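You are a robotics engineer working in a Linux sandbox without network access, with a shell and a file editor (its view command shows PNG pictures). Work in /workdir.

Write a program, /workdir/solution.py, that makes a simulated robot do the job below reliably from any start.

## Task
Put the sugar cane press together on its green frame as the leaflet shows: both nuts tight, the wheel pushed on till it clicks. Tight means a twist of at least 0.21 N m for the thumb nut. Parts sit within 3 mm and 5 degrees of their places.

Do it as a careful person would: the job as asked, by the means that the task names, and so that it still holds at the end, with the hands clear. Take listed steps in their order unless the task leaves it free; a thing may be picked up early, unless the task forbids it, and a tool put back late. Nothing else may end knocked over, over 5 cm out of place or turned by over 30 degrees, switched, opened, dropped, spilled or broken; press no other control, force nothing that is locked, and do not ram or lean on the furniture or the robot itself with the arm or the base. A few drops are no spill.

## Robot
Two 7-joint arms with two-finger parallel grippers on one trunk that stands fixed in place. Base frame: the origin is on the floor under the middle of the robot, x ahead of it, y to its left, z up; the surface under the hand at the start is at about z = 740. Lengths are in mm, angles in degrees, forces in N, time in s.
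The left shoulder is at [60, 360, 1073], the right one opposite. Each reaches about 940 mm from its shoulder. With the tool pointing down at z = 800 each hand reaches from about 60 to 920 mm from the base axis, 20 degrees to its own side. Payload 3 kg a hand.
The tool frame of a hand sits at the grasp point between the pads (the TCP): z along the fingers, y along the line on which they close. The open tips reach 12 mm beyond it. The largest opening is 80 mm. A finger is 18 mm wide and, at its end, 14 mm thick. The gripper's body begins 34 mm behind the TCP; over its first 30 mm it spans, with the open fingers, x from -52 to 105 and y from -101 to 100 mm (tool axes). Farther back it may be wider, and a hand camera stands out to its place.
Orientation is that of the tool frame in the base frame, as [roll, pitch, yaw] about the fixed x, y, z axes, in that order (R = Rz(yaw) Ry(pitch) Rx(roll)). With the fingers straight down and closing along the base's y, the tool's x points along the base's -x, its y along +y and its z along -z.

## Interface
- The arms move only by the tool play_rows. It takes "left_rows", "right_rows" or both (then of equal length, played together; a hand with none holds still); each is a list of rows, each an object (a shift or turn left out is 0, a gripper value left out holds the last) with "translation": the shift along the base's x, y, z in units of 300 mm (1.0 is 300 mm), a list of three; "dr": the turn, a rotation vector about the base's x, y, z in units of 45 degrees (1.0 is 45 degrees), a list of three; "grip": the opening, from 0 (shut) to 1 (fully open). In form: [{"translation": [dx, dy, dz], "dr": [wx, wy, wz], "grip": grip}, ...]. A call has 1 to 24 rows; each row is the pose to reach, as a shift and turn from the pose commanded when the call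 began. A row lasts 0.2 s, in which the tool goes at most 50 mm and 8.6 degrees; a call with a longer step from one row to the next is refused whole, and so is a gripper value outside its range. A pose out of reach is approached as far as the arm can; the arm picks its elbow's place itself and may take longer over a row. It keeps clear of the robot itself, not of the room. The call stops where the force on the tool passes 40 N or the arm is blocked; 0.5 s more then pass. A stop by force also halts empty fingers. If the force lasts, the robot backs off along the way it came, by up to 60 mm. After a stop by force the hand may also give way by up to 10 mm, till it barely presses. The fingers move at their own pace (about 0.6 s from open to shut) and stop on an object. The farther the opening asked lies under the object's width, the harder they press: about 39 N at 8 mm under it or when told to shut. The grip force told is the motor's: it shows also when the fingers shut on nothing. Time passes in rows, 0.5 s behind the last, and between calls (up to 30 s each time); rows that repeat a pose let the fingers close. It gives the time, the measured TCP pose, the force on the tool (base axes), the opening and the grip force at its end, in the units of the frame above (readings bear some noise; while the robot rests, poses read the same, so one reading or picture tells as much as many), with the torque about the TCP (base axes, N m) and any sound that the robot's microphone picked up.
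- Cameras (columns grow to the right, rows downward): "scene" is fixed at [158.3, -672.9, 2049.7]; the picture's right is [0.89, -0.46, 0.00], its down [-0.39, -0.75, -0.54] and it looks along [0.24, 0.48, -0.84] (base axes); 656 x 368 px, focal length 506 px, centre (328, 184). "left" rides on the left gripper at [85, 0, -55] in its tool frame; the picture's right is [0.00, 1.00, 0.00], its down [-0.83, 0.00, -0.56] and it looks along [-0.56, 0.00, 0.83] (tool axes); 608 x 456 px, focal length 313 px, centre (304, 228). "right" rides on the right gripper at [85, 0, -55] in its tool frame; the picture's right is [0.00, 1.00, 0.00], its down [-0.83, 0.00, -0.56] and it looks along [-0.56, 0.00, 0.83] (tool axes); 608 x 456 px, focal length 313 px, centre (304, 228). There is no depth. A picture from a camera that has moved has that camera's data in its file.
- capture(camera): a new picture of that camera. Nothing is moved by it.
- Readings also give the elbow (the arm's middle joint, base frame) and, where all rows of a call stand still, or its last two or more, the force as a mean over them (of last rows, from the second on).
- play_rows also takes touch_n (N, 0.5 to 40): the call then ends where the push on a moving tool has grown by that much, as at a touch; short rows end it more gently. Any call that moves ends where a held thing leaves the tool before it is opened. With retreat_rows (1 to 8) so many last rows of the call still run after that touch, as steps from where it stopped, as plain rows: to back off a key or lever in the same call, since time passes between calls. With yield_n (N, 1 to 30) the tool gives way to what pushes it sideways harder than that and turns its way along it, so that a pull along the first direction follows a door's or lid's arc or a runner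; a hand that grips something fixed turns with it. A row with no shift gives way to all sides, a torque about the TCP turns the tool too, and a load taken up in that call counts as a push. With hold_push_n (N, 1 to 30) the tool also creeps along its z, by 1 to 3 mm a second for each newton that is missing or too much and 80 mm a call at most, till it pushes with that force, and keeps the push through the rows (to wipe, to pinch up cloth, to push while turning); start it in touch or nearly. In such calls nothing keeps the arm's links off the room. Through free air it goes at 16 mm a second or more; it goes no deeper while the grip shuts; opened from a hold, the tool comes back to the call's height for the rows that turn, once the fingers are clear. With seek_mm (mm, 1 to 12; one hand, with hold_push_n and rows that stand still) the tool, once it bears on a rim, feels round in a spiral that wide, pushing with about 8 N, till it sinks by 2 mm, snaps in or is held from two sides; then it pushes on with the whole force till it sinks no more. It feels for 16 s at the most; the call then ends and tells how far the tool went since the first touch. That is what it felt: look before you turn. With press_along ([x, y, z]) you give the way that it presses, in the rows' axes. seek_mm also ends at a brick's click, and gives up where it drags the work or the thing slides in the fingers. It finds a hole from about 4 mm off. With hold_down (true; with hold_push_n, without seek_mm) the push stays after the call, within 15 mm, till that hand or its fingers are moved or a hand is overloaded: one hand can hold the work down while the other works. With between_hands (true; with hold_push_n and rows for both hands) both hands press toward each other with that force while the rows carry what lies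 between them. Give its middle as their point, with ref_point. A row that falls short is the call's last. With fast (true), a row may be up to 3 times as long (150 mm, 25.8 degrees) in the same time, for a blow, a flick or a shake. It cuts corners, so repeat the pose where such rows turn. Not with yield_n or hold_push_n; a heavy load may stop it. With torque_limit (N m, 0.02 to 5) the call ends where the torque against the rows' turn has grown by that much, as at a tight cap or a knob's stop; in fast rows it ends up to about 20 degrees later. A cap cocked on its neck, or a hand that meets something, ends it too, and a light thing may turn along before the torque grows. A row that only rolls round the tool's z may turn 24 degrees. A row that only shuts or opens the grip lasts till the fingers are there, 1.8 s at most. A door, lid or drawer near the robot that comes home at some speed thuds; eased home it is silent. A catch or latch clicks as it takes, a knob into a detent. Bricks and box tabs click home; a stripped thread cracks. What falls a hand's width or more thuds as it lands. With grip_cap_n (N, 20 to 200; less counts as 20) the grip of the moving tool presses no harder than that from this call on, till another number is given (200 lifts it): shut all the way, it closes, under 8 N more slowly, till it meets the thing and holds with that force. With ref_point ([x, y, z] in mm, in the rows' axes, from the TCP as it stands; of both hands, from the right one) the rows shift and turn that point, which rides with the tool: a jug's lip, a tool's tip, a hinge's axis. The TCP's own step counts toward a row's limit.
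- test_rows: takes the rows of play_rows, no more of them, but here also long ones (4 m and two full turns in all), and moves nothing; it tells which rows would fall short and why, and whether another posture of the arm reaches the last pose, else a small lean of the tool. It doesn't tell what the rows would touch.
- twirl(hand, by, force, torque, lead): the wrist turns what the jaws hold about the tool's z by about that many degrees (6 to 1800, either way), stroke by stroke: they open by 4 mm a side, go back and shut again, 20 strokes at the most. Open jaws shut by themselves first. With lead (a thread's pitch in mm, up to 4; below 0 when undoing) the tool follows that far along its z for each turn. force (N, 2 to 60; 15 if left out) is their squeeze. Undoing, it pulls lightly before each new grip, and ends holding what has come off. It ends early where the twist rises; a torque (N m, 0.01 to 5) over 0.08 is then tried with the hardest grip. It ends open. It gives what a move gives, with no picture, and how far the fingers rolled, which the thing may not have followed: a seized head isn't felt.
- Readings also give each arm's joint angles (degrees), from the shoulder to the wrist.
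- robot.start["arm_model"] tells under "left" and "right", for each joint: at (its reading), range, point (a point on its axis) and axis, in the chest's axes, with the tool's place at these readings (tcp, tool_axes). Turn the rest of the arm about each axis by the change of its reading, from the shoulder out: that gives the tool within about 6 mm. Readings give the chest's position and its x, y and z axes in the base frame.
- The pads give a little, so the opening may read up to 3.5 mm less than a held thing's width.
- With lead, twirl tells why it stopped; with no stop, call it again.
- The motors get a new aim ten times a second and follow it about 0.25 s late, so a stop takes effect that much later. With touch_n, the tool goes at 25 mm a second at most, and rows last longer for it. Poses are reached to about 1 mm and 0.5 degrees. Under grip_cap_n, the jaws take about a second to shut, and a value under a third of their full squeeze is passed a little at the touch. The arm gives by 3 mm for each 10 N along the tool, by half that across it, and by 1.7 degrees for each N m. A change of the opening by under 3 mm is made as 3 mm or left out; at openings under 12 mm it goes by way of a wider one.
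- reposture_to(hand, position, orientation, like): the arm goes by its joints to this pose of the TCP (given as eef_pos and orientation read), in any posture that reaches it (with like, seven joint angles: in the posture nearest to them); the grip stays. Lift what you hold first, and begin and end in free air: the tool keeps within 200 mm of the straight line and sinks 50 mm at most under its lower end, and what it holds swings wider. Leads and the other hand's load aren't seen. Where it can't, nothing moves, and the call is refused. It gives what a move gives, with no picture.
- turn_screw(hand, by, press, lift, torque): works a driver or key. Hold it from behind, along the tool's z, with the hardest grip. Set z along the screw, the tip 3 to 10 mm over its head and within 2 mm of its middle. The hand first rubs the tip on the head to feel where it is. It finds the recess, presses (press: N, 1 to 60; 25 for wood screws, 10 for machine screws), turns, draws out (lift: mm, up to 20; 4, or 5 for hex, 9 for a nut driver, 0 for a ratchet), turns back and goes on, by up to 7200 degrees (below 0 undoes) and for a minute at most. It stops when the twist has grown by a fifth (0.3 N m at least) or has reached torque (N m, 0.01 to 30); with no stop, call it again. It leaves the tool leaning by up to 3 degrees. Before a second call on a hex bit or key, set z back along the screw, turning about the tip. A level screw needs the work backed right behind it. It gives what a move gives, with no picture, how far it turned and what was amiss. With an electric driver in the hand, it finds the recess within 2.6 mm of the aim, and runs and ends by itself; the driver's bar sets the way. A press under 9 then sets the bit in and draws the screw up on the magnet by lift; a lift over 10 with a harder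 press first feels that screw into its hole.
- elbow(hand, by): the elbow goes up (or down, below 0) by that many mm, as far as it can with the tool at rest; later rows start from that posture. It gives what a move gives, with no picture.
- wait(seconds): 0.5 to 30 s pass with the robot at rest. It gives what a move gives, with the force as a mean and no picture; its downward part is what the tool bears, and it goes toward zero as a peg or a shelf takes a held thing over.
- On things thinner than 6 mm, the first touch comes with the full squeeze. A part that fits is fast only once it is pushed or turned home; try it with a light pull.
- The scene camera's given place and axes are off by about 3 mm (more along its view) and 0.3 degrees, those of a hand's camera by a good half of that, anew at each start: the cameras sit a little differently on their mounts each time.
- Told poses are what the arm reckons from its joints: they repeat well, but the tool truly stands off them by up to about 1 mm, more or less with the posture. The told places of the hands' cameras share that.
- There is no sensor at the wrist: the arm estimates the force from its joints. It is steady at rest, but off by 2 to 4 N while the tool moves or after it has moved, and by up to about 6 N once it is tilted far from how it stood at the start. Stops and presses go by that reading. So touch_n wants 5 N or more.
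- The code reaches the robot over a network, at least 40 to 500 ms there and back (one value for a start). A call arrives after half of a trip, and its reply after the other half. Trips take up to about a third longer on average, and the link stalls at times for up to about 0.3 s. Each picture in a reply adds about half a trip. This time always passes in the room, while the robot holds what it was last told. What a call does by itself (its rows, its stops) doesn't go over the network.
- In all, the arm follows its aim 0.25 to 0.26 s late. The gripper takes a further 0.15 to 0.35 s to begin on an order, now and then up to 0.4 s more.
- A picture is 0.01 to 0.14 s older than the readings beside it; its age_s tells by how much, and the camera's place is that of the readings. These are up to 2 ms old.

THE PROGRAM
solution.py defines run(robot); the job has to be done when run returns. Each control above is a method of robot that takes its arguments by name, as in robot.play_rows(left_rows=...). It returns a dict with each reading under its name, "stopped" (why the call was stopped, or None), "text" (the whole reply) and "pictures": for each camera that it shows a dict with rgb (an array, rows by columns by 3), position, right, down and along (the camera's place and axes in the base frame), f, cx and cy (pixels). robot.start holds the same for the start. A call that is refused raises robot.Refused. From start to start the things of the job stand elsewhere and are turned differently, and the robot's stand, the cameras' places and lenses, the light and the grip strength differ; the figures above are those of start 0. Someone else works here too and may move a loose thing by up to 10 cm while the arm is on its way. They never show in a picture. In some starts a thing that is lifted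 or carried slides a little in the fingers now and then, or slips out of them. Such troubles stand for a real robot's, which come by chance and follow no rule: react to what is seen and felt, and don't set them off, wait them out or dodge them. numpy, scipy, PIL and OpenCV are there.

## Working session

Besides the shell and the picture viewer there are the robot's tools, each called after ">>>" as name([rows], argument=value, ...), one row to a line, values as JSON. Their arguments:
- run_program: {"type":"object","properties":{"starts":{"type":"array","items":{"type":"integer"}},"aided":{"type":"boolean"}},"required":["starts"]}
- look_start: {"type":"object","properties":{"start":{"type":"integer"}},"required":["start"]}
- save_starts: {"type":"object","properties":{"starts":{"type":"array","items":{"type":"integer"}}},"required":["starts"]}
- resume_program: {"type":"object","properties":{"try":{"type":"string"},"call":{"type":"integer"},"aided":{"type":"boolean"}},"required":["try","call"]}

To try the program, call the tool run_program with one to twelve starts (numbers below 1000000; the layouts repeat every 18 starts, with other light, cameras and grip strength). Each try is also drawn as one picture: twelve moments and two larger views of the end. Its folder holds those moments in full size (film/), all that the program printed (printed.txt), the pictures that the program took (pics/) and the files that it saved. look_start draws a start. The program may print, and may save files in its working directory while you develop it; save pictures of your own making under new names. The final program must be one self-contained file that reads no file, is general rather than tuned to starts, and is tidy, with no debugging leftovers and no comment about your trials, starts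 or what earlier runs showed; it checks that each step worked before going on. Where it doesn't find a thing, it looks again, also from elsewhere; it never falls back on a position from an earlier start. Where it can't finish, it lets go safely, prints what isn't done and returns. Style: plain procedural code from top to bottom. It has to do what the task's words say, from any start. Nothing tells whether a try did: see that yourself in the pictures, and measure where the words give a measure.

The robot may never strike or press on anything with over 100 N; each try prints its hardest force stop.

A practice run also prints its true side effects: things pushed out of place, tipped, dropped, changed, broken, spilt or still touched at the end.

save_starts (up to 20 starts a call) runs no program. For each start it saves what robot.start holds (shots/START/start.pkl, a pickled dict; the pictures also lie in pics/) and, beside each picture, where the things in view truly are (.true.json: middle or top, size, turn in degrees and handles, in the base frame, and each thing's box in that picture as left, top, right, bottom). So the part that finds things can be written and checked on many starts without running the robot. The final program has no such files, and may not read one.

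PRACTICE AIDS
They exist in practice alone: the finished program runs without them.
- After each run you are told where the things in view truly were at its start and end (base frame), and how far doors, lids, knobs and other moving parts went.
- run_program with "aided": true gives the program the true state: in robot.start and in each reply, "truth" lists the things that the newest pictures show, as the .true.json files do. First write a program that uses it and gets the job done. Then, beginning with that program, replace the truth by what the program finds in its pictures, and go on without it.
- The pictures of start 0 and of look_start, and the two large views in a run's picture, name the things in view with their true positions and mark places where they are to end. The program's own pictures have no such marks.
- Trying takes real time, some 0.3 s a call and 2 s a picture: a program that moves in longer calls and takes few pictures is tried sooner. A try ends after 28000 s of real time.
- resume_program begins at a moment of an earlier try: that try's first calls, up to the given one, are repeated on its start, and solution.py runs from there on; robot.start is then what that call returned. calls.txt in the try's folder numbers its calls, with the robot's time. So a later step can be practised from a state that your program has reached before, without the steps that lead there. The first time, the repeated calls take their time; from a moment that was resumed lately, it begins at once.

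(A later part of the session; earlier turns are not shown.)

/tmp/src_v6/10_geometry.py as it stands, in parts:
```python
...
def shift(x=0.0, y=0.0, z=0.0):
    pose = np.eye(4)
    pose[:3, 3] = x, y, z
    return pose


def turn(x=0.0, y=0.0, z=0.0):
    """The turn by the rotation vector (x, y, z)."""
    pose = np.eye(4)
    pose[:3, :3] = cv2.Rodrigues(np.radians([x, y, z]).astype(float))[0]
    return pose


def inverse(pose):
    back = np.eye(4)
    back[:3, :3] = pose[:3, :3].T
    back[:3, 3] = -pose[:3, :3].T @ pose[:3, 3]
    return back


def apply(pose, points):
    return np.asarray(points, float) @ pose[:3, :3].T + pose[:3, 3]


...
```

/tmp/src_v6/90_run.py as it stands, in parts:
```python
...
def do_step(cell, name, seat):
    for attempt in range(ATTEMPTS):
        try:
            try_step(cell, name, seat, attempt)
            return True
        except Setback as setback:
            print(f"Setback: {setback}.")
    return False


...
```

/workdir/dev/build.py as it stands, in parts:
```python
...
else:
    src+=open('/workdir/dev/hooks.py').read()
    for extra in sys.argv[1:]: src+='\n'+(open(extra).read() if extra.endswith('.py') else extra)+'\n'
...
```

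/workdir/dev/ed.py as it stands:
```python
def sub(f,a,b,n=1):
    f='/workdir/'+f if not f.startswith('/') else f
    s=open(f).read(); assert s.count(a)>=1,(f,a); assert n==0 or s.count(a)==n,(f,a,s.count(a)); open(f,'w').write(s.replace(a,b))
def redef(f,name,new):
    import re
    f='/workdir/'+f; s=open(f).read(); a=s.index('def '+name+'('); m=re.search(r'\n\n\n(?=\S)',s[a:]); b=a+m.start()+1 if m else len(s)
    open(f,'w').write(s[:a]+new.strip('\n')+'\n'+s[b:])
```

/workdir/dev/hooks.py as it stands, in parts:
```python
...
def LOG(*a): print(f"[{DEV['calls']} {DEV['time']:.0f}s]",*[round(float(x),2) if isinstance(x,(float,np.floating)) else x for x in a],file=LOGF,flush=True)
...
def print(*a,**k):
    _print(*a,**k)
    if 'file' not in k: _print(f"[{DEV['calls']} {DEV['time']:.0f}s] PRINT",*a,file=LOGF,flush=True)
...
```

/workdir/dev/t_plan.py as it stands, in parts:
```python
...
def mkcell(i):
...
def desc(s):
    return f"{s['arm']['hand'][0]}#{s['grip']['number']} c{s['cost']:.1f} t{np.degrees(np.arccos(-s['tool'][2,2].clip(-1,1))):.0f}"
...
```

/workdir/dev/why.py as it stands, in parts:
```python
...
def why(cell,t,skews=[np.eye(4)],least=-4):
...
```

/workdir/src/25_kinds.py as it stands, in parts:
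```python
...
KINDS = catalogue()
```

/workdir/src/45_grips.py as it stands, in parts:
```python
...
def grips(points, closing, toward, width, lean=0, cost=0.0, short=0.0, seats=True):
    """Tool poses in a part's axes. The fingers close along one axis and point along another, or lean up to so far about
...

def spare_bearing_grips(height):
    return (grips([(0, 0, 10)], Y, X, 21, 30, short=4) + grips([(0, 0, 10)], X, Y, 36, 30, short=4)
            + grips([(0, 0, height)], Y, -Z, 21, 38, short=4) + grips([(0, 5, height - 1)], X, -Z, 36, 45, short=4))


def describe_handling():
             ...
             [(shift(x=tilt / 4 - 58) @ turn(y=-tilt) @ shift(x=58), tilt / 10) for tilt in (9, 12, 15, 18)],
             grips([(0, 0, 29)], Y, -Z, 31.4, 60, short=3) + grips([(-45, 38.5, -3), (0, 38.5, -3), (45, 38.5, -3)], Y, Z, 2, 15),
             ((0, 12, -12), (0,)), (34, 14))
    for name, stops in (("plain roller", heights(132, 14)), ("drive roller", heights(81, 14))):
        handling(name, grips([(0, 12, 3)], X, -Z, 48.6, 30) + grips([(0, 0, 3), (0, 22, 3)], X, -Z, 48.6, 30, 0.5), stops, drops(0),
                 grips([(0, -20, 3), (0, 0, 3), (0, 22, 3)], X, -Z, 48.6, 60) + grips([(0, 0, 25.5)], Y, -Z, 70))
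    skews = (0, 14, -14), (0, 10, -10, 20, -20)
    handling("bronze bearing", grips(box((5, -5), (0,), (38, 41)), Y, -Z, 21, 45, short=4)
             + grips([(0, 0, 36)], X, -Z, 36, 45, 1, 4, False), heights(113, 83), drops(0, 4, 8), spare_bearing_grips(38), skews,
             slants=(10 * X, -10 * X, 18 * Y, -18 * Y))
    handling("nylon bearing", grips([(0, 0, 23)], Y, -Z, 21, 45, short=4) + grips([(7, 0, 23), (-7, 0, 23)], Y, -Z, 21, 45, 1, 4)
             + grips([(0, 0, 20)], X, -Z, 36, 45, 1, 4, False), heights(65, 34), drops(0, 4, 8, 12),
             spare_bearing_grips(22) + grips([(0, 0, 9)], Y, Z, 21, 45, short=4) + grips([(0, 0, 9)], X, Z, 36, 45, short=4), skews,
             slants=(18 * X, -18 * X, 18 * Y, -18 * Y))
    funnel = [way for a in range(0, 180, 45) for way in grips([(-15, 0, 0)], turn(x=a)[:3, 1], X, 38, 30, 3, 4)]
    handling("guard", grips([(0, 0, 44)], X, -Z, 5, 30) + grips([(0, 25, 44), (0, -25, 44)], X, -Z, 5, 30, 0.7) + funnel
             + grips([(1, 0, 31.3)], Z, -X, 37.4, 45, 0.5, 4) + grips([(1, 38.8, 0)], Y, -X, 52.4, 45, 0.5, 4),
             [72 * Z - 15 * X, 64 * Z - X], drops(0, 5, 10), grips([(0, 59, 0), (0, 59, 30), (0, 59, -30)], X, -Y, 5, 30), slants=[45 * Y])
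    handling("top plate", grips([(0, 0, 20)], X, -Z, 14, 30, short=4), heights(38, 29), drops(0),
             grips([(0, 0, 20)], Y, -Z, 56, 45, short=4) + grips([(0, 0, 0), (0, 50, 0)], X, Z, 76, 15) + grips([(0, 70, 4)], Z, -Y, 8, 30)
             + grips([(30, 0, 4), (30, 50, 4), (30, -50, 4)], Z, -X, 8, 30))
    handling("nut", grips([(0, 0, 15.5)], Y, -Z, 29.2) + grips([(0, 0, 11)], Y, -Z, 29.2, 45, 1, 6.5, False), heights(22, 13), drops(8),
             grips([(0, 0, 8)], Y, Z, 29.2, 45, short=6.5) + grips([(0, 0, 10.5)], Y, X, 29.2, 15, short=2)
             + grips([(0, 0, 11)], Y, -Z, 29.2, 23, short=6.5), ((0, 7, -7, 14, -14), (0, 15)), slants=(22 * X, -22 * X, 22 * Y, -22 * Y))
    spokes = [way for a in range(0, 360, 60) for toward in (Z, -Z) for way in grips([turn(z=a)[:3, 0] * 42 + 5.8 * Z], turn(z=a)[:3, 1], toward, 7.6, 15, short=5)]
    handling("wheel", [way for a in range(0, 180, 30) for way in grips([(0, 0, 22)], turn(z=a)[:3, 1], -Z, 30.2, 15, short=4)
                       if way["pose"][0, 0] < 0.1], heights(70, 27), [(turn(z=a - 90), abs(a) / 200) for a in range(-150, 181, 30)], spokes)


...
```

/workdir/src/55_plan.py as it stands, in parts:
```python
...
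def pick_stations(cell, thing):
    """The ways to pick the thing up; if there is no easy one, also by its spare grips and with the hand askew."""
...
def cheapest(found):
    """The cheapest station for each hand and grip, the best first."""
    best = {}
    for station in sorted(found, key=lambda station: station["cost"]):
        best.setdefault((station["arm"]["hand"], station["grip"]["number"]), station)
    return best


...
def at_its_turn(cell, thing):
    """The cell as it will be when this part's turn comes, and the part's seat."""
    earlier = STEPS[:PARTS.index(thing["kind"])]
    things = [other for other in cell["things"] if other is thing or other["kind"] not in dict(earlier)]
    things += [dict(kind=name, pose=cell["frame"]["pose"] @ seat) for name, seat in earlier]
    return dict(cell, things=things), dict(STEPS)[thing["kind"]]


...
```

```bash
cd /workdir && sed -i '1s/^import itertools/import functools\nimport itertools/' src/10_geometry.py && (timeout 570 python dev/t_fall.py 1 12 "nylon bearing" > /tmp/o1.txt 2>&1 &) ; timeout 570 python dev/t_fall.py 2 24 "bronze bearing" nut > /tmp/o2.txt 2>&1; sleep 2; cat /tmp/o1.txt /tmp/o2.txt
```

```text
8 nylon bearing [71. 71.] [-1, 0, 0] |  l#62 c10.9 t20 > l#62 c14.9 t15 sl0 [-1, 0, 0] | SEAT l#7 c3.2 t45 > l#7 c11.9 t45 48s
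9 nylon bearing [110.  96.] [0, 1, 0] | STUCK 51s
4 nylon bearing [-97. 120.] [0, 0, -1] | SEAT l#118 c4.9 t15 HAND6.1 r#18 c5.3 t15 19s
7 nylon bearing [ 113. -528.] [-1, 0, 0] |  r#57 c4.0 t15 > r#57 c14.8 t15 sl0 [-1, 0, 0] | SEAT r#7 c3.3 t45 > r#7 c11.3 t45 33s
5 nylon bearing [-37. 413.] [0, 1, 0] |  l#88 c6.4 t45 > l#88 c11.0 t27 sl18 [0, 0, 1] | SEAT l#10 c1.9 t0 > l#10 c6.6 t0 14s
9 nylon bearing [-83. 409.] [0, 0, -1] | SEAT l#119 c3.3 t0 HAND6.4 r#18 c5.4 t15 14s
7 nylon bearing [ -26. -188.] [-1, 0, 0] | SEAT l#22 c5.0 t60 > l#22 c10.6 t30 5s
0 nylon bearing [-158.  152.] [0, 1, 0] |  l#73 c5.2 t0 > l#73 c18.0 t0 sl0 [0, 1, 0] |  l#88 c5.4 t45 > l#88 c11.0 t27 sl18 [0, 0, 1] | SEAT l#10 c1.9 t0 > l#10 c6.0 t0 47s
8 nylon bearing [-180.  183.] [0, 0, -1] | SEAT l#126 c3.5 t0 HAND5.9 r#18 c5.3 t15 16s
1 nylon bearing [-219.  -63.] [-1, 0, 0] |  r#59 c3.8 t15 > r#59 c14.9 t15 sl0 [-1, 0, 0] | SEAT r#22 c3.8 t60 > r#22 c10.3 t30 44s
15 nylon bearing [-182. -224.] [0, 1, 0] |  r#88 c5.1 t45 > r#88 c12.0 t27 sl18 [0, 0, 1] | SEAT r#18 c2.8 t15 > r#18 c5.3 t15 24s
11 nylon bearing [ -72. -162.] [0, 0, -1] | SEAT r#121 c3.8 t30 HAND5.8 l#39 c5.8 t15 15s
15 bronze bearing [129. -72.] [-1, 0, 0] |  r#71 c4.0 t15 > r#71 c10.3 t57 sl18 [0, 0, 1] | SEAT r#52 c1.7 t0 > r#52 c2.8 t0 14s
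4 nut [-141.   91.] [0, 0, -1] | SEAT l#19 c4.4 t0 HAND5.2 r#0 c2.5 t0 10s
16 bronze bearing [103.  56.] [0, 1, 0] | STUCK 43s
17 nut [  31. -195.] [0, 1, 0] |  r#34 c3.8 t0 > r#34 c15.1 t0 sl0 [0, 1, 0] |  r#9 c3.9 t45 > r#9 c10.8 t23 sl22 [0, 0, 1] | SEAT r#1 c2.6 t0 > r#1 c2.6 t0 27s
4 bronze bearing [98. 47.] [-1, 0, 0] |  l#79 c11.5 t31 > l#79 c11.1 t42 sl18 [0, 0, 1] | SEAT l#52 c1.7 t0 > l#52 c3.1 t0 18s
8 nut [-54. 174.] [0, 0, -1] | SEAT l#26 c5.0 t0 HAND6.1 r#0 c2.5 t0 13s
3 bronze bearing [-201. -125.] [0, 1, 0] |  l#102 c5.6 t45 > l#102 c9.2 t45 sl0 [0, 0, 1] | SEAT r#52 c1.7 t0 > r#52 c2.8 t0 11s
7 nut [-68. 271.] [0, 1, 0] | SEAT l#16 c10.3 t45 HAND4.2 r#0 c2.5 t0 8s
9 bronze bearing [117.  22.] [-1, 0, 0] | SEAT l#78 c3.6 t15 HAND4.8 r#52 c2.9 t0 6s
0 nut [-138.  130.] [0, 0, -1] | SEAT l#19 c5.0 t0 HAND6.0 r#0 c2.5 t0 9s
14 bronze bearing [147.  37.] [0, 1, 0] |  l#82 c7.2 t0 > l#82 c20.1 t0 sl0 [0, 1, 0] |  l#102 c5.2 t45 > l#102 c9.9 t45 sl0 [0, 0, 1] | SEAT r#17 c3.1 t0 > r#17 c2.9 t0 22s
10 nut [ -26. -154.] [0, 1, 0] | SEAT r#16 c4.8 t45 HAND4.7 l#1 c2.6 t0 7s
3 bronze bearing [-197. -155.] [-1, 0, 0] |  l#42 c3.7 t45 > l#42 c7.1 t45 sl0 [0, 0, 1] | SEAT r#52 c1.7 t0 > r#52 c2.8 t0 21s
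9 nut [-127.  178.] [0, 0, -1] | SEAT l#26 c5.0 t0 HAND6.1 r#1 c2.6 t0 10s
0 bronze bearing [ -64. -163.] [0, 1, 0] |  r#86 c11.1 t15 > r#86 c10.9 t65 sl10 [0, 0, 1] | SEAT r#52 c1.7 t0 > r#52 c2.8 t0 11s
5 nut [-147.  -36.] [0, 1, 0] | STUCK 15s
15 bronze bearing [ 91. 106.] [-1, 0, 0] |  l#70 c4.2 t30 > l#70 c8.2 t60 sl0 [0, 0, 1] | SEAT l#52 c1.7 t0 > l#52 c3.1 t0 12s
2 nut [-177.  194.] [0, 0, -1] | SEAT r#19 c5.2 t0 HAND6.5 l#0 c2.8 t0 10s
17 bronze bearing [-178.  356.] [0, 1, 0] |  l#102 c5.9 t45 > l#102 c9.6 t45 sl0 [0, 0, 1] | SEAT l#52 c2.0 t0 > l#52 c2.8 t0 9s
16 nut [ -29. -155.] [0, 1, 0] | SEAT r#16 c5.7 t45 HAND4.6 l#1 c2.8 t0 7s
9 bronze bearing [-131. -103.] [-1, 0, 0] |  l#42 c9.0 t45 > l#42 c8.2 t45 sl0 [0, 0, 1] | SEAT l#52 c2.4 t0 > l#52 c2.8 t0 24s
8 nut [ 155. -162.] [0, 0, -1] | SEAT r#26 c6.1 t0 HAND6.6 l#0 c2.8 t0 10s
10 bronze bearing [-48. 212.] [0, 1, 0] |  r#102 c7.3 t45 > r#102 c11.6 t45 sl0 [0, 0, 1] | SEAT l#52 c1.9 t0 > l#52 c2.9 t0 10s
5 nut [  34. -184.] [0, 1, 0] | SEAT r#16 c5.0 t45 HAND4.9 l#0 c3.3 t0 7s
```

```bash
cd /workdir && cat > /tmp/t5.py <<'E'
exec(open('/workdir/dev/why.py').read())
for i,name,xy,k in ((9,'nylon bearing',(110,96),2),(16,'bronze bearing',(103,56),2),(5,'nut',(-147,-36),2)):
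    cell=mkcell(i); t=[t for t in cell['things'] if t['kind']==name][0]; F=cell['frame']['pose']; what=KINDS[name]
    cell,seat=at_its_turn(cell,t); t['fallen']=True
    print(i,name,[(o['kind'],apply(inverse(F),o['pose'][:3,3])[:2].round().tolist()) for o in cell['things'] if np.linalg.norm(apply(inverse(F),o['pose'][:3,3])[:2]-xy)<200 and 'seated' in o],F[:2,3])
    for yaw in range(0,180,30):
        t['pose']=F@shift(*xy)@turn(z=yaw)@what['falls'][k]
        p=list(cheapest(pick_stations(cell,t)).values()); print('  yaw',yaw,len(p),desc(p[0]) if p else '')
        if not p: why(cell,t,least=-8)
E
python /tmp/t5.py | cut -c1-220
```

```text
9 nylon bearing [('frame', [0.0, 0.0]), ('rest', [42.0, 253.0]), ('nut', [154.0, -77.0])] [566.   89.7]
  yaw 0 0 
#70 sk[0. 0. 0.] x[ 0.  -0.9  0.5] z[-0.  -0.5 -0.9] {'table': -1, 'plain ': -6} arms[27, None]
#71 sk[0. 0. 0.] x[-0.   0.9 -0.5] z[-0.  -0.5 -0.9] {'table': -1, 'rest': -6, 'plain ': -6} arms[28, None]
#116 sk[0. 0. 0.] x[ 0.  -0.7  0.7] z[-0.  -0.7 -0.7] {'table': -2, 'rest': -7} arms[55, None]
#123 sk[0. 0. 0.] x[ 0.  -0.7  0.7] z[-0.  -0.7 -0.7] {'table': -2, 'rest': -7} arms[55, None]
  yaw 30 0 
#66 sk[0. 0. 0.] x[ 0.4 -0.8 -0.5] z[-0.2  0.4 -0.9] {'table': -1, 'frame': -1, 'pan': -4, 'plain ': 2} arms[19, None]
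#75 sk[0. 0. 0.] x[-0.4  0.8  0.5] z[-0.2  0.4 -0.9] {'table': -1, 'frame': -1, 'pan': -4, 'plain ': 2} arms[6, None]
#88 sk[0. 0. 0.] x[-0.3  0.6  0.7] z[-0.3  0.6 -0.7] {'leafle': 0, 'pan': 0} arms[-6, None]
#42 sk[0. 0. 0.] x[-0.3  0.6  0.7] z[-0.3  0.6 -0.7] {'table': -2, 'leafle': 0, 'pan': -1} arms[-9, None]
#49 sk[0. 0. 0.] x[-0.3  0.6  0.7] z[-0.3  0.6 -0.7] {'table': -2, 'leafle': 0, 'pan': -1} arms[-9, None]
#95 sk[0. 0. 0.] x[-0.3  0.6  0.7] z[-0.3  0.6 -0.7] {'table': -7, 'frame': 2, 'leafle': -2, 'pan': -2} arms[-11, None]
  yaw 60 0 
#67 sk[0. 0. 0.] x[ 0.8 -0.5 -0.3] z[-0.2  0.1 -1. ] {'table': 0} arms[18, None]
#74 sk[0. 0. 0.] x[-0.8  0.5  0.3] z[-0.2  0.1 -1. ] {'table': 0} arms[19, None]
#75 sk[0. 0. 0.] x[-0.8  0.4  0.5] z[-0.4  0.2 -0.9] {'table': -1} arms[48, None]
#66 sk[0. 0. 0.] x[ 0.8 -0.4 -0.5] z[-0.4  0.2 -0.9] {'table': -1, 'leafle': -5} arms[45, None]
#73 sk[0. 0. 0.] x[-0.9  0.5  0. ] z[-0. -0. -1.] {'table': 2} arms[-6, None]
#68 sk[0. 0. 0.] x[ 0.9 -0.5 -0. ] z[-0. -0. -1.] {'table': 2} arms[-9, None]
  yaw 90 0 
#67 sk[0. 0. 0.] x[ 1.  -0.  -0.3] z[-0.3 -0.  -1. ] {'table': 0} arms[24, None]
#75 sk[0. 0. 0.] x[-0.9  0.   0.5] z[-0.5 -0.  -0.9] {'table': -1} arms[39, None]
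#74 sk[0. 0. 0.] x[-1.   0.   0.3] z[-0.3 -0.  -1. ] {'table': 0, 'plain ': -3, 'drive ': -4} arms[26, None]
#68 sk[0. 0. 0.] x[ 1. -0. -0.] z[-0. -0. -1.] {'table': 2} arms[-17, None]
  yaw 120 0 
#67 sk[0. 0. 0.] x[ 0.8  0.5 -0.3] z[-0.2 -0.1 -1. ] {'table': 0} arms[27, None]
#66 sk[0. 0. 0.] x[ 0.8  0.4 -0.5] z[-0.4 -0.2 -0.9] {'table': -1, 'leafle': 2, 'rest': 2} arms[50, None]
#75 sk[0. 0. 0.] x[-0.8 -0.4  0.5] z[-0.4 -0.2 -0.9] {'table': -1, 'rest': 2} arms[50, None]
#68 sk[0. 0. 0.] x[ 0.9  0.5 -0. ] z[-0. -0. -1.] {'table': 2} arms[-12, None]
  yaw 150 1 l#88 c12.2 t46
16 bronze bearing [('frame', [0.0, 0.0]), ('nut', [10.0, 131.0])] [665.4  -9.7]
  yaw 0 0 
  yaw 30 0 
#56 sk[0. 0. 0.] x[-0.3  0.6  0.7] z[-0.3  0.6 -0.7] {'table': -2, 'leafle': -1, 'pan': -3} arms[None, None]
#63 sk[0. 0. 0.] x[-0.3  0.6  0.7] z[-0.3  0.6 -0.7] {'table': -2, 'leafle': -1, 'pan': -3} arms[None, None]
#80 sk[0. 0. 0.] x[ 0.4 -0.8 -0.5] z[-0.2  0.4 -0.9] {'table': -1, 'pan': -5, 'plain ': -6} arms[None, None]
#83 sk[0. 0. 0.] x[-0.5  0.8  0.3] z[-0.1  0.2 -1. ] {'table': 0, 'pan': 1, 'plain ': -3} arms[None, None]
#84 sk[0. 0. 0.] x[-0.4  0.8  0.5] z[-0.2  0.4 -0.9] {'table': -1, 'pan': -2} arms[None, None]
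#85 sk[0. 0. 0.] x[ 0.4 -0.8 -0.5] z[-0.2  0.4 -0.9] {'table': -1, 'pan': -2} arms[None, None]
#86 sk[0. 0. 0.] x[ 0.5 -0.8 -0.3] z[-0.1  0.2 -1. ] {'table': 0, 'pan': 1, 'plain ': -3} arms[None, None]
#89 sk[0. 0. 0.] x[-0.4  0.8  0.5] z[-0.2  0.4 -0.9] {'table': -1, 'pan': -5, 'plain ': -6} arms[None, None]
#102 sk[0. 0. 0.] x[-0.3  0.6  0.7] z[-0.3  0.6 -0.7] {'leafle': 0, 'pan': -2} arms[None, None]
#109 sk[0. 0. 0.] x[-0.3  0.6  0.7] z[-0.3  0.6 -0.7] {'table': -7, 'frame': 2, 'leafle': -4, 'pan': -5} arms[None, None]
  yaw 60 0 
#87 sk[0. 0. 0.] x[ 0.9 -0.5 -0. ] z[-0.  0. -1.] {'table': 2} arms[-1, None]
#82 sk[0. 0. 0.] x[ 0.9 -0.5 -0. ] z[-0.  0. -1.] {'table': 2, 'frame': -3, 'plain ': -3} arms[-20, None]
#80 sk[0. 0. 0.] x[ 0.8 -0.4 -0.5] z[-0.4  0.2 -0.9] {'table': -1, 'leafle': 0} arms[None, None]
#81 sk[0. 0. 0.] x[ 0.8 -0.5 -0.3] z[-0.2  0.1 -1. ] {'table': 0} arms[None, None]
#83 sk[0. 0. 0.] x[-0.8  0.5  0.3] z[-0.2  0.1 -1. ] {'table': 0, 'frame': 3} arms[None, None]
#84 sk[0. 0. 0.] x[-0.8  0.4  0.5] z[-0.4  0.2 -0.9] {'table': -1} arms[None, None]
#86 sk[0. 0. 0.] x[ 0.8 -0.5 -0.3] z[-0.2  0.1 -1. ] {'table': 0, 'leafle': -1} arms[None, None]
#89 sk[0. 0. 0.] x[-0.8  0.4  0.5] z[-0.4  0.2 -0.9] {'table': -1, 'frame': 3} arms[None, None]
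  yaw 90 0 
#87 sk[0. 0. 0.] x[ 1. -0. -0.] z[-0.  0. -1.] {'table': 2} arms[1, None]
#82 sk[0. 0. 0.] x[ 1. -0. -0.] z[-0.  0. -1.] {'table': 2, 'frame': -3} arms[-15, None]
#80 sk[0. 0. 0.] x[ 0.9  0.  -0.5] z[-0.5  0.  -0.9] {'table': -1, 'leafle': -4, 'drive ': 3} arms[None, None]
#81 sk[0. 0. 0.] x[ 1.   0.  -0.3] z[-0.3  0.  -1. ] {'table': 0, 'drive ': 3} arms[None, None]
#84 sk[0. 0. 0.] x[-0.9 -0.   0.5] z[-0.5  0.  -0.9] {'table': -1} arms[None, None]
#86 sk[0. 0. 0.] x[ 1.   0.  -0.3] z[-0.3  0.  -1. ] {'table': 0, 'leafle': -4} arms[None, None]
  yaw 120 0 
#81 sk[0. 0. 0.] x[ 0.8  0.5 -0.3] z[-0.2 -0.1 -1. ] {'table': 0} arms[16, None]
#87 sk[0. 0. 0.] x[ 0.9  0.5 -0. ] z[-0.  0. -1.] {'table': 2} arms[-1, None]
#82 sk[0. 0. 0.] x[ 0.9  0.5 -0. ] z[-0.  0. -1.] {'table': 2, 'frame': -6, 'plain ': 3} arms[-15, None]
#80 sk[0. 0. 0.] x[ 0.8  0.4 -0.5] z[-0.4 -0.2 -0.9] {'table': -1} arms[None, None]
#83 sk[0. 0. 0.] x[-0.8 -0.5  0.3] z[-0.2 -0.1 -1. ] {'table': 0} arms[None, None]
#84 sk[0. 0. 0.] x[-0.8 -0.4  0.5] z[-0.4 -0.2 -0.9] {'table': -1} arms[None, None]
#85 sk[0. 0. 0.] x[ 0.8  0.4 -0.5] z[-0.4 -0.2 -0.9] {'table': -1, 'leafle': -5} arms[None, None]
#86 sk[0. 0. 0.] x[ 0.8  0.5 -0.3] z[-0.2 -0.1 -1. ] {'table': 0} arms[None, None]
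#89 sk[0. 0. 0.] x[-0.8 -0.4  0.5] z[-0.4 -0.2 -0.9] {'table': -1} arms[None, None]
  yaw 150 0 
#83 sk[0. 0. 0.] x[-0.5 -0.8  0.3] z[-0.1 -0.2 -1. ] {'table': 0, 'plain ': 0} arms[19, None]
#86 sk[0. 0. 0.] x[ 0.5  0.8 -0.3] z[-0.1 -0.2 -1. ] {'table': 0, 'plain ': 0} arms[19, None]
#84 sk[0. 0. 0.] x[-0.4 -0.8  0.5] z[-0.2 -0.4 -0.9] {'table': -1} arms[39, None]
#85 sk[0. 0. 0.] x[ 0.4  0.8 -0.5] z[-0.2 -0.4 -0.9] {'table': -1} arms[39, None]
#56 sk[0. 0. 0.] x[-0.3 -0.6  0.7] z[-0.3 -0.6 -0.7] {'table': -2, 'leafle': 3} arms[None, None]
#63 sk[0. 0. 0.] x[-0.3 -0.6  0.7] z[-0.3 -0.6 -0.7] {'table': -2, 'leafle': 3} arms[None, None]
#102 sk[0. 0. 0.] x[-0.3 -0.6  0.7] z[-0.3 -0.6 -0.7] {} arms[None, None]
#103 sk[0. 0. 0.] x[-0.2 -0.4  0.9] z[-0.4 -0.8 -0.5] {'table': -7, 'leafle': -6, 'drive ': -1, 'rest': 2} arms[None, None]
#109 sk[0. 0. 0.] x[-0.3 -0.6  0.7] z[-0.3 -0.6 -0.7] {'table': -7, 'leafle': 1} arms[None, None]
5 nut [('frame', [0.0, 0.0]), ('nut', [-196.0, -185.0]), ('nut', [-204.0, 100.0])] [ 513.6 -111.6]
  yaw 0 0 
#3 sk[0. 0. 0.] x[0.  0.5 0.9] z[ 0.   0.9 -0.5] {'table': -6, 'frame': -3, 'pan': 0} arms[None, 55]
#10 sk[0. 0. 0.] x[0.  0.5 0.9] z[ 0.   0.9 -0.5] {'table': -6, 'frame': -3, 'pan': 0} arms[None, 55]
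#2 sk[0. 0. 0.] x[0.  0.7 0.7] z[ 0.   0.7 -0.7] {'frame': -7, 'pan': -1, 'guard': -2} arms[87, 50]
#9 sk[0. 0. 0.] x[0.  0.7 0.7] z[ 0.   0.7 -0.7] {'frame': -7, 'pan': -1, 'guard': -2} arms[87, 50]
  yaw 30 0 
#30 sk[0. 0. 0.] x[-0.5  0.8 -0.3] z[ 0.1 -0.2 -1. ] {'table': 3, 'frame': -4, 'pan': -3, 'guard': -7} arms[74, 74]
#35 sk[0. 0. 0.] x[ 0.5 -0.8  0.3] z[ 0.1 -0.2 -1. ] {'table': 3, 'frame': -4, 'pan': -3, 'guard': -7} arms[74, 74]
  yaw 60 8 r#23 c5.5 t45
  yaw 90 8 r#31 c4.3 t0
  yaw 120 4 l#16 c6.0 t45
  yaw 150 2 l#16 c14.1 t45
```

```bash
cd /workdir && python - <<'E'
exec(open('dev/ed.py').read())
redef('src/45_grips.py','spare_bearing_grips','''def spare_bearing_grips(height, hold):
    """Grips for a bearing of this height that lies on its side, and steep ones from its top, at the height of the hold."""
    return (grips([(0, 0, 10)], Y, X, 21, 45, short=4) + grips([(0, 0, 10)], X, Y, 36, 45, short=6)
            + grips([(11, 0, height / 2), (-11, 0, height / 2)], Z, Y, height, 30, 1, 6)
            + grips([(0, 0, hold)], Y, -Z, 21, 38, short=4) + grips([(0, 5, hold - 1)], X, -Z, 36, 45, short=4))
''')
sub('src/45_grips.py','spare_bearing_grips(38)','spare_bearing_grips(48, 38)')
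sub('src/45_grips.py','spare_bearing_grips(22)','spare_bearing_grips(29, 22)')
sub('src/45_grips.py','''grips([(0, 0, 10.5)], Y, X, 29.2, 15, short=2)
''','''grips([(0, 0, 10.5)], Y, X, 29.2, 30, short=2) + grips([(0, 0, 8)], Z, X, 16, 30, 1, 2)
''')
E
python /tmp/t5.py | grep -E "yaw|bearing|nut" | cut -c1-120; sed -n '/handling("nut"/,+3p' src/45_grips.py
```

```text
9 nylon bearing [('frame', [0.0, 0.0]), ('rest', [42.0, 253.0]), ('nut', [154.0, -77.0])] [566.   89.7]
  yaw 0 2 l#102 c5.7 t15
  yaw 30 2 l#95 c5.7 t15
  yaw 60 6 l#81 c5.5 t15
  yaw 90 1 l#72 c5.5 t15
  yaw 120 3 l#72 c5.3 t15
  yaw 150 6 l#72 c5.4 t15
16 bronze bearing [('frame', [0.0, 0.0]), ('nut', [10.0, 131.0])] [665.4  -9.7]
  yaw 0 0 
  yaw 30 0 
  yaw 60 0 
  yaw 90 0 
  yaw 120 0 
  yaw 150 0 
5 nut [('frame', [0.0, 0.0]), ('nut', [-196.0, -185.0]), ('nut', [-204.0, 100.0])] [ 513.6 -111.6]
  yaw 0 20 r#47 c4.8 t0
  yaw 30 18 r#47 c5.0 t0
  yaw 60 28 r#23 c5.5 t45
  yaw 90 12 r#32 c4.3 t0
  yaw 120 4 l#16 c6.0 t45
  yaw 150 20 l#42 c5.1 t0
    handling("nut", grips([(0, 0, 15.5)], Y, -Z, 29.2) + grips([(0, 0, 11)], Y, -Z, 29.2, 45, 1, 6.5, False), heights(22, 13), drops(8),
             grips([(0, 0, 8)], Y, Z, 29.2, 45, short=6.5) + grips([(0, 0, 10.5)], Y, X, 29.2, 30, short=2) + grips([(0, 0, 8)], Z, X, 16, 30, 1, 2)
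             + grips([(0, 0, 11)], Y, -Z, 29.2, 23, short=6.5), ((0, 7, -7, 14, -14), (0, 15)), slants=(22 * X, -22 * X, 22 * Y, -22 * Y))
    spokes = [way for a in range(0, 360, 60) for toward in (Z, -Z) for way in grips([turn(z=a)[:3, 0] * 42 + 5.8 * Z], turn(z=a)[:3, 1], toward, 7.6, 15, short=5)]
```

```bash
cd /workdir && python - <<'E'
exec(open('dev/ed.py').read())
sub('src/90_run.py','''            return True
        except Setback as setback:
''','''            return True
        except Exception as setback:
            LOGTRACE(setback)  #dbg
''')
sub('src/45_grips.py','''grips([(0, 0, 10.5)], Y, X, 29.2, 30, short=2) + grips([(0, 0, 8)], Z, X, 16, 30, 1, 2)
             + grips([(0, 0, 11)], Y, -Z, 29.2, 23, short=6.5), ((0, 7, -7, 14, -14), (0, 15)), slants=''','''grips([(0, 0, 10.5)], Y, X, 29.2, 30, short=2)
             + grips([(0, 0, 8)], Z, X, 16, 30, 1, 2) + grips([(0, 0, 11)], Y, -Z, 29.2, 23, short=6.5),
             ((0, 7, -7, 14, -14), (0, 15)), slants=''')
open('dev/hooks.py','a').write('''
def LOGTRACE(e):
    if not isinstance(e,Setback): LOG('PRINT BUG',traceback.format_exc())
''')
E
(timeout 570 python dev/t_plan.py 0 16 > /tmp/o1.txt 2>&1 &) ; timeout 570 python dev/t_plan.py 17 2 > /tmp/o2.txt 2>&1; sleep 20; cat /tmp/o1.txt /tmp/o2.txt | cut -c1-1800; python dev/build.py
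```

```text
0 22+46s PARK0 guard l#95 c4.5 t15 > l#95 c15.2 t15 OLD n3 L805 hi673 max214 3s | guard l#94 c2.6 t0 HAND5.3 r#7 c4.1 t0 n8 L380 hi0 max79 0s @[-160.  320.  130.] n6 L423 hi105 max143 0s
16 25+52s PARK0 guard r#2 c1.7 t7 > r#2 c18.3 t45 n7 L443 hi0 max85 1s | PARK0 nut l#0 c3.4 t0 > l#0 c7.3 t0 n8 L509 hi0 max65 1s | guard r#86 c3.0 t15 HAND6.1 l#2 c4.0 t0 n9 L446 hi0 max94 1s @[-160. -320.  130.] n8 L406 hi130 max143 0s
17 35+68s PARK0 strain l#3 c3.1 t15 > l#3 c6.1 t15 n4 L135 hi0 max35 0s | PARK0 bronze l#58 c2.4 t15 > l#58 c6.2 t15 n6 L406 hi0 max85 1s | PARK0 nylon  r#3 c2.7 t0 > r#3 c6.3 t0 n3 L61 hi0 max35 0s | strain l#2 c2.3 t0 > l#2 c4.8 t18 n12 L799 hi698 max206 8s | guard r#93 c3.2 t14 HAND5.7 l#2 c4.0 t0 n6 L246 hi76 max152 0s @[ 120. -210.  200.] n8 L493 hi493 max152 1s
2 36+63s PARK0 nylon  r#26 c5.9 t30 > r#26 c6.9 t30 n4 L190 hi0 max65 0s | strain l#2 c3.2 t0 > l#2 c4.4 t18 n10 L638 hi416 max161 4s | guard r#94 c2.6 t5 HAND4.4 l#2 c4.0 t0 n4 L148 hi0 max89 0s @[ 120. -320.  130.] n7 L490 hi216 max143 1s
2055 lines
```

>>> run_program(starts=[71,87,80,82,83,84], aided=true)

```text
start 71: the program ran to its end; ended at 1295 s after 538 calls; force stops 0; side effects: none; picture: runs/026_start71/film.png
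truly, at the start (base frame, mm): juice pan middle [303.0, 284.0, 755.0], turned -54.0 degrees; strainer middle [340.0, 472.0, 758.0], turned 138.0 degrees; plain roller middle [494.0, 380.0, 776.0], turned -92.0 degrees; drive roller middle [571.0, 364.0, 776.0], turned -92.0 degrees; bronze bearing middle [540.0, 212.0, 764.0], turned 37.0 degrees; nylon bearing middle [449.0, -78.0, 755.0], turned -130.0 degrees; bronze bearing middle [594.0, 90.0, 764.0], turned 38.0 degrees; nylon bearing middle [300.0, 35.0, 755.0], turned -8.0 degrees; finger guard middle [543.0, -28.0, 753.0], turned -177.0 degrees; top plate middle [273.0, -300.0, 754.0], turned -89.0 degrees; thumb nut middle [291.0, 88.0, 748.0], turned 11.0 degrees; thumb nut middle [347.0, -36.0, 748.0], turned 140.0 degrees; hand wheel middle [418.0, -247.0, 772.0], turned -60.0 degrees; roller rest middle [532.0, 362.0, 759.0], turned -92.0 degrees; guard stand middle [550.0, -240.0, 754.0], turned -90.0 degrees; leaflet middle [761.0, 43.0, 873.0], turned -89.0 degrees
truly, at the end (base frame, mm): juice pan middle [429.0, 90.0, 767.0], turned -90.0 degrees; strainer middle [429.0, 91.0, 774.0], turned 90.0 degrees; plain roller middle [465.0, 107.0, 825.0], turned 180.0 degrees; drive roller middle [466.0, 94.0, 877.0], turned 180.0 degrees; bronze bearing middle [465.0, 153.0, 851.0], turned 90.0 degrees; nylon bearing middle [466.0, 27.0, 890.0], turned -90.0 degrees; bronze bearing middle [465.0, 26.0, 851.0], turned -90.0 degrees; nylon bearing middle [466.0, 154.0, 890.0], turned 90.0 degrees; finger guard middle [411.0, 90.0, 852.0], turned -90.0 degrees; top plate middle [466.0, 90.0, 919.0], turned -89.0 degrees; thumb nut middle [491.0, 27.0, 921.0], turned -23.0 degrees; thumb nut middle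 [439.0, 153.0, 921.0], turned 134.0 degrees; hand wheel middle [468.0, -26.0, 875.0], turned 0.0 degrees
Setback: the bronze bearing did not go in.
Setback: the guard does not sit in the fingers as it should.
Setback: the guard is out of the fingers.
All parts of the press are in their places.

start 87: the program ran to its end; ended at 1370 s after 456 calls; force stops 0; side effects: none; picture: runs/026_start87/film.png
truly, at the start (base frame, mm): juice pan middle [372.0, 213.0, 755.0], turned -79.0 degrees; strainer middle [367.0, 472.0, 758.0], turned -80.0 degrees; plain roller middle [521.0, 329.0, 776.0], turned -105.0 degrees; drive roller middle [592.0, 295.0, 776.0], turned -105.0 degrees; bronze bearing middle [294.0, -83.0, 764.0], turned -91.0 degrees; nylon bearing middle [652.0, -170.0, 755.0], turned 170.0 degrees; bronze bearing middle [806.0, -297.0, 764.0], turned 107.0 degrees; nylon bearing middle [388.0, -150.0, 755.0], turned -135.0 degrees; finger guard middle [521.0, -155.0, 753.0], turned -95.0 degrees; top plate middle [311.0, -397.0, 754.0], turned -86.0 degrees; thumb nut middle [300.0, 28.0, 748.0], turned 118.0 degrees; thumb nut middle [406.0, 108.0, 748.0], turned -123.0 degrees; hand wheel middle [467.0, -345.0, 772.0], turned -97.0 degrees; leaflet middle [820.0, 78.0, 873.0], turned -86.0 degrees; roller rest middle [554.0, 303.0, 759.0], turned -105.0 degrees; guard stand middle [600.0, -340.0, 754.0], turned -90.0 degrees
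truly, at the end (base frame, mm): juice pan middle [479.0, -10.0, 767.0], turned -90.0 degrees; strainer middle [480.0, -10.0, 774.0], turned -90.0 degrees; plain roller middle [515.0, 6.0, 825.0], turned -180.0 degrees; drive roller middle [516.0, -6.0, 877.0], turned -180.0 degrees; bronze bearing middle [515.0, -73.0, 851.0], turned -90.0 degrees; bronze bearing middle [515.0, 53.0, 851.0], turned 90.0 degrees; nylon bearing middle [515.0, -73.0, 890.0], turned -90.0 degrees; finger guard middle [462.0, -11.0, 852.0], turned -90.0 degrees; top plate middle [515.0, -9.0, 919.0], turned -90.0 degrees; thumb nut middle [541.0, -73.0, 921.0], turned 83.0 degrees; thumb nut middle [489.0, 53.0, 921.0], turned -164.0 degrees; hand wheel middle [516.0, -126.0, 874.0], turned 1.0 degrees
All parts of the press are in their places.

start 80: the program ran to its end; ended at 1148 s after 399 calls; force stops 0; side effects: none; picture: runs/026_start80/film.png
truly, at the start (base frame, mm): juice pan middle [498.0, 270.0, 755.0], turned 1.0 degrees; strainer middle [562.0, 455.0, 758.0], turned -96.0 degrees; plain roller middle [635.0, 292.0, 776.0], turned -87.0 degrees; drive roller middle [714.0, 283.0, 776.0], turned -87.0 degrees; bronze bearing middle [441.0, -54.0, 764.0], turned -86.0 degrees; nylon bearing middle [517.0, -186.0, 755.0], turned 111.0 degrees; bronze bearing middle [667.0, -151.0, 764.0], turned -160.0 degrees; nylon bearing middle [438.0, -132.0, 755.0], turned -25.0 degrees; finger guard middle [792.0, -261.0, 796.0], turned -173.0 degrees; top plate middle [432.0, -378.0, 754.0], turned -81.0 degrees; thumb nut middle [435.0, 72.0, 748.0], turned -60.0 degrees; thumb nut middle [433.0, -194.0, 748.0], turned -18.0 degrees; hand wheel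 middle [581.0, -384.0, 772.0], turned 89.0 degrees; roller rest middle [675.0, 278.0, 759.0], turned -87.0 degrees
truly, at the end (base frame, mm): juice pan middle [579.0, -10.0, 767.0], turned -90.0 degrees; strainer middle [580.0, -10.0, 774.0], turned -90.0 degrees; plain roller middle [615.0, 7.0, 825.0], turned 180.0 degrees; drive roller middle [615.0, -6.0, 877.0], turned 179.0 degrees; bronze bearing middle [615.0, -73.0, 851.0], turned -90.0 degrees; nylon bearing middle [615.0, -73.0, 890.0], turned -91.0 degrees; finger guard middle [561.0, -11.0, 852.0], turned -90.0 degrees; top plate middle [616.0, -10.0, 919.0], turned -90.0 degrees; thumb nut middle [589.0, 53.0, 921.0], turned -29.0 degrees; thumb nut middle [641.0, -73.0, 921.0], turned -20.0 degrees; hand wheel middle [613.0, -126.0, 874.0], turned 0.0 degrees
All parts of the press are in their places.

start 82: the program ran to its end; ended at 1184 s after 480 calls; force stops 0; side effects: none; picture: runs/026_start82/film.png
truly, at the start (base frame, mm): juice pan middle [422.0, 228.0, 755.0], turned -170.0 degrees; strainer middle [444.0, 444.0, 758.0], turned 22.0 degrees; plain roller middle [582.0, 360.0, 776.0], turned -89.0 degrees; drive roller middle [661.0, 348.0, 776.0], turned -89.0 degrees; bronze bearing middle [351.0, -70.0, 764.0], turned 157.0 degrees; nylon bearing middle [393.0, -127.0, 755.0], turned 15.0 degrees; bronze bearing middle [347.0, 70.0, 764.0], turned -23.0 degrees; nylon bearing middle [548.0, -113.0, 755.0], turned 0.0 degrees; finger guard middle [626.0, -101.0, 753.0], turned -72.0 degrees; top plate middle [356.0, -346.0, 754.0], turned -86.0 degrees; thumb nut middle [373.0, -214.0, 748.0], turned 55.0 degrees; thumb nut middle [672.0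, 118.0, 748.0], turned -106.0 degrees; hand wheel middle [507.0, -290.0, 772.0], turned -90.0 degrees; roller rest middle [622.0, 344.0, 759.0], turned -89.0 degrees; guard stand middle [650.0, -290.0, 754.0], turned -90.0 degrees
truly, at the end (base frame, mm): juice pan middle [529.0, 40.0, 767.0], turned 90.0 degrees; strainer middle [529.0, 42.0, 774.0], turned -90.0 degrees; plain roller middle [565.0, 56.0, 825.0], turned 180.0 degrees; drive roller middle [566.0, 44.0, 877.0], turned -180.0 degrees; bronze bearing middle [565.0, -22.0, 851.0], turned 90.0 degrees; bronze bearing middle [565.0, 104.0, 851.0], turned 90.0 degrees; nylon bearing middle [565.0, -23.0, 890.0], turned -90.0 degrees; finger guard middle [511.0, 39.0, 852.0], turned -90.0 degrees; top plate middle [565.0, 40.0, 919.0], turned -90.0 degrees; thumb nut middle [591.0, -23.0, 921.0], turned 67.0 degrees; thumb nut middle [539.0, 103.0, 921.0], turned 23.0 degrees; hand wheel middle [566.0, -76.0, 874.0], turned 179.0 degrees
All parts of the press are in their places.

start 83: the program ran to its end; ended at 1238 s after 505 calls; force stops 0; side effects: none; picture: runs/026_start83/film.png
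truly, at the start (base frame, mm): juice pan middle [390.0, 97.0, 755.0], turned 47.0 degrees; strainer middle [408.0, 293.0, 758.0], turned -74.0 degrees; plain roller middle [557.0, 265.0, 776.0], turned -75.0 degrees; drive roller middle [636.0, 273.0, 776.0], turned -75.0 degrees; bronze bearing middle [428.0, -220.0, 764.0], turned 76.0 degrees; nylon bearing middle [347.0, -107.0, 755.0], turned 105.0 degrees; bronze bearing middle [348.0, -321.0, 764.0], turned -81.0 degrees; nylon bearing middle [515.0, -189.0, 755.0], turned 160.0 degrees; finger guard middle [793.0, -474.0, 753.0], turned 51.0 degrees; top plate middle [363.0, -445.0, 754.0], turned -98.0 degrees; thumb nut middle [622.0, -256.0, 748.0], turned -46.0 degrees; thumb nut middle [560.0, 93.0, 748.0], turned 131.0 degrees; hand wheel middle [518.0, -397.0, 772.0], turned -60.0 degrees; guard stand middle [650.0, -390.0, 754.0], turned -90.0 degrees; leaflet middle [797.0, -137.0, 873.0], turned -91.0 degrees; roller rest middle [599.0, 260.0, 759.0], turned -75.0 degrees
truly, at the end (base frame, mm): juice pan middle [529.0, -60.0, 767.0], turned 90.0 degrees; strainer middle [529.0, -58.0, 774.0], turned -90.0 degrees; plain roller middle [565.0, -43.0, 825.0], turned 180.0 degrees; drive roller middle [566.0, -56.0, 877.0], turned 6.0 degrees; bronze bearing middle [565.0, 4.0, 851.0], turned -90.0 degrees; nylon bearing middle [565.0, 4.0, 890.0], turned -90.0 degrees; bronze bearing middle [565.0, -123.0, 851.0], turned -90.0 degrees; nylon bearing middle [565.0, -123.0, 890.0], turned 90.0 degrees; finger guard middle [511.0, -59.0, 852.0], turned -90.0 degrees; top plate middle [565.0, -60.0, 919.0], turned 90.0 degrees; thumb nut middle [539.0, 3.0, 921.0], turned -101.0 degrees; thumb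 nut middle [591.0, -123.0, 921.0], turned 68.0 degrees; hand wheel middle [565.0, -176.0, 874.0], turned 0.0 degrees
Setback: the bronze bearing is out of the fingers.
Setback: the bronze bearing could not be fitted from where it lay.
All parts of the press are in their places.

start 84: the program ran to its end; ended at 1313 s after 542 calls; force stops 0; side effects: none; picture: runs/026_start84/film.png
truly, at the start (base frame, mm): juice pan middle [534.0, 251.0, 755.0], turned 104.0 degrees; strainer middle [502.0, 400.0, 758.0], turned -109.0 degrees; plain roller middle [686.0, 314.0, 776.0], turned -81.0 degrees; drive roller middle [765.0, 313.0, 776.0], turned -81.0 degrees; bronze bearing middle [789.0, 39.0, 764.0], turned -53.0 degrees; nylon bearing middle [630.0, 106.0, 755.0], turned 31.0 degrees; bronze bearing middle [768.0, -59.0, 764.0], turned 117.0 degrees; nylon bearing middle [577.0, -155.0, 755.0], turned -63.0 degrees; finger guard middle [896.0, -347.0, 755.0], turned -19.0 degrees; top plate middle [459.0, -369.0, 754.0], turned -97.0 degrees; thumb nut middle [687.0, 156.0, 748.0], turned 3.0 degrees; thumb nut middle [768.0, -205.0, 748.0], turned -124.0 degrees; hand wheel middle [679.0, -334.0, 772.0], turned -79.0 degrees; roller rest middle [727.0, 304.0, 759.0], turned -81.0 degrees; guard stand middle [824.0, -331.0, 754.0], turned -87.0 degrees
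truly, at the end (base frame, mm): juice pan middle [629.0, -11.0, 767.0], turned 90.0 degrees; strainer middle [630.0, -9.0, 774.0], turned -90.0 degrees; plain roller middle [665.0, 6.0, 825.0], turned 180.0 degrees; drive roller middle [666.0, -6.0, 877.0], turned 6.0 degrees; bronze bearing middle [665.0, 53.0, 851.0], turned 90.0 degrees; nylon bearing middle [665.0, 53.0, 890.0], turned 90.0 degrees; bronze bearing middle [665.0, -74.0, 851.0], turned 90.0 degrees; nylon bearing middle [665.0, -73.0, 890.0], turned -90.0 degrees; finger guard middle [611.0, -9.0, 852.0], turned 90.0 degrees; top plate middle [665.0, -11.0, 919.0], turned -90.0 degrees; thumb nut middle [639.0, 53.0, 921.0], turned 53.0 degrees; thumb nut middle [691.0, -73.0, 921.0], turned -108.0 degrees; hand wheel middle [666.0, -126.0, 874.0], turned 0.0 degrees
Setback: the bronze bearing did not go in.
Setback: the bronze bearing did not go in.
Setback: the bronze bearing did not go in.
Setback: the wheel is out of the fingers.
All parts of the press are in their places.
```

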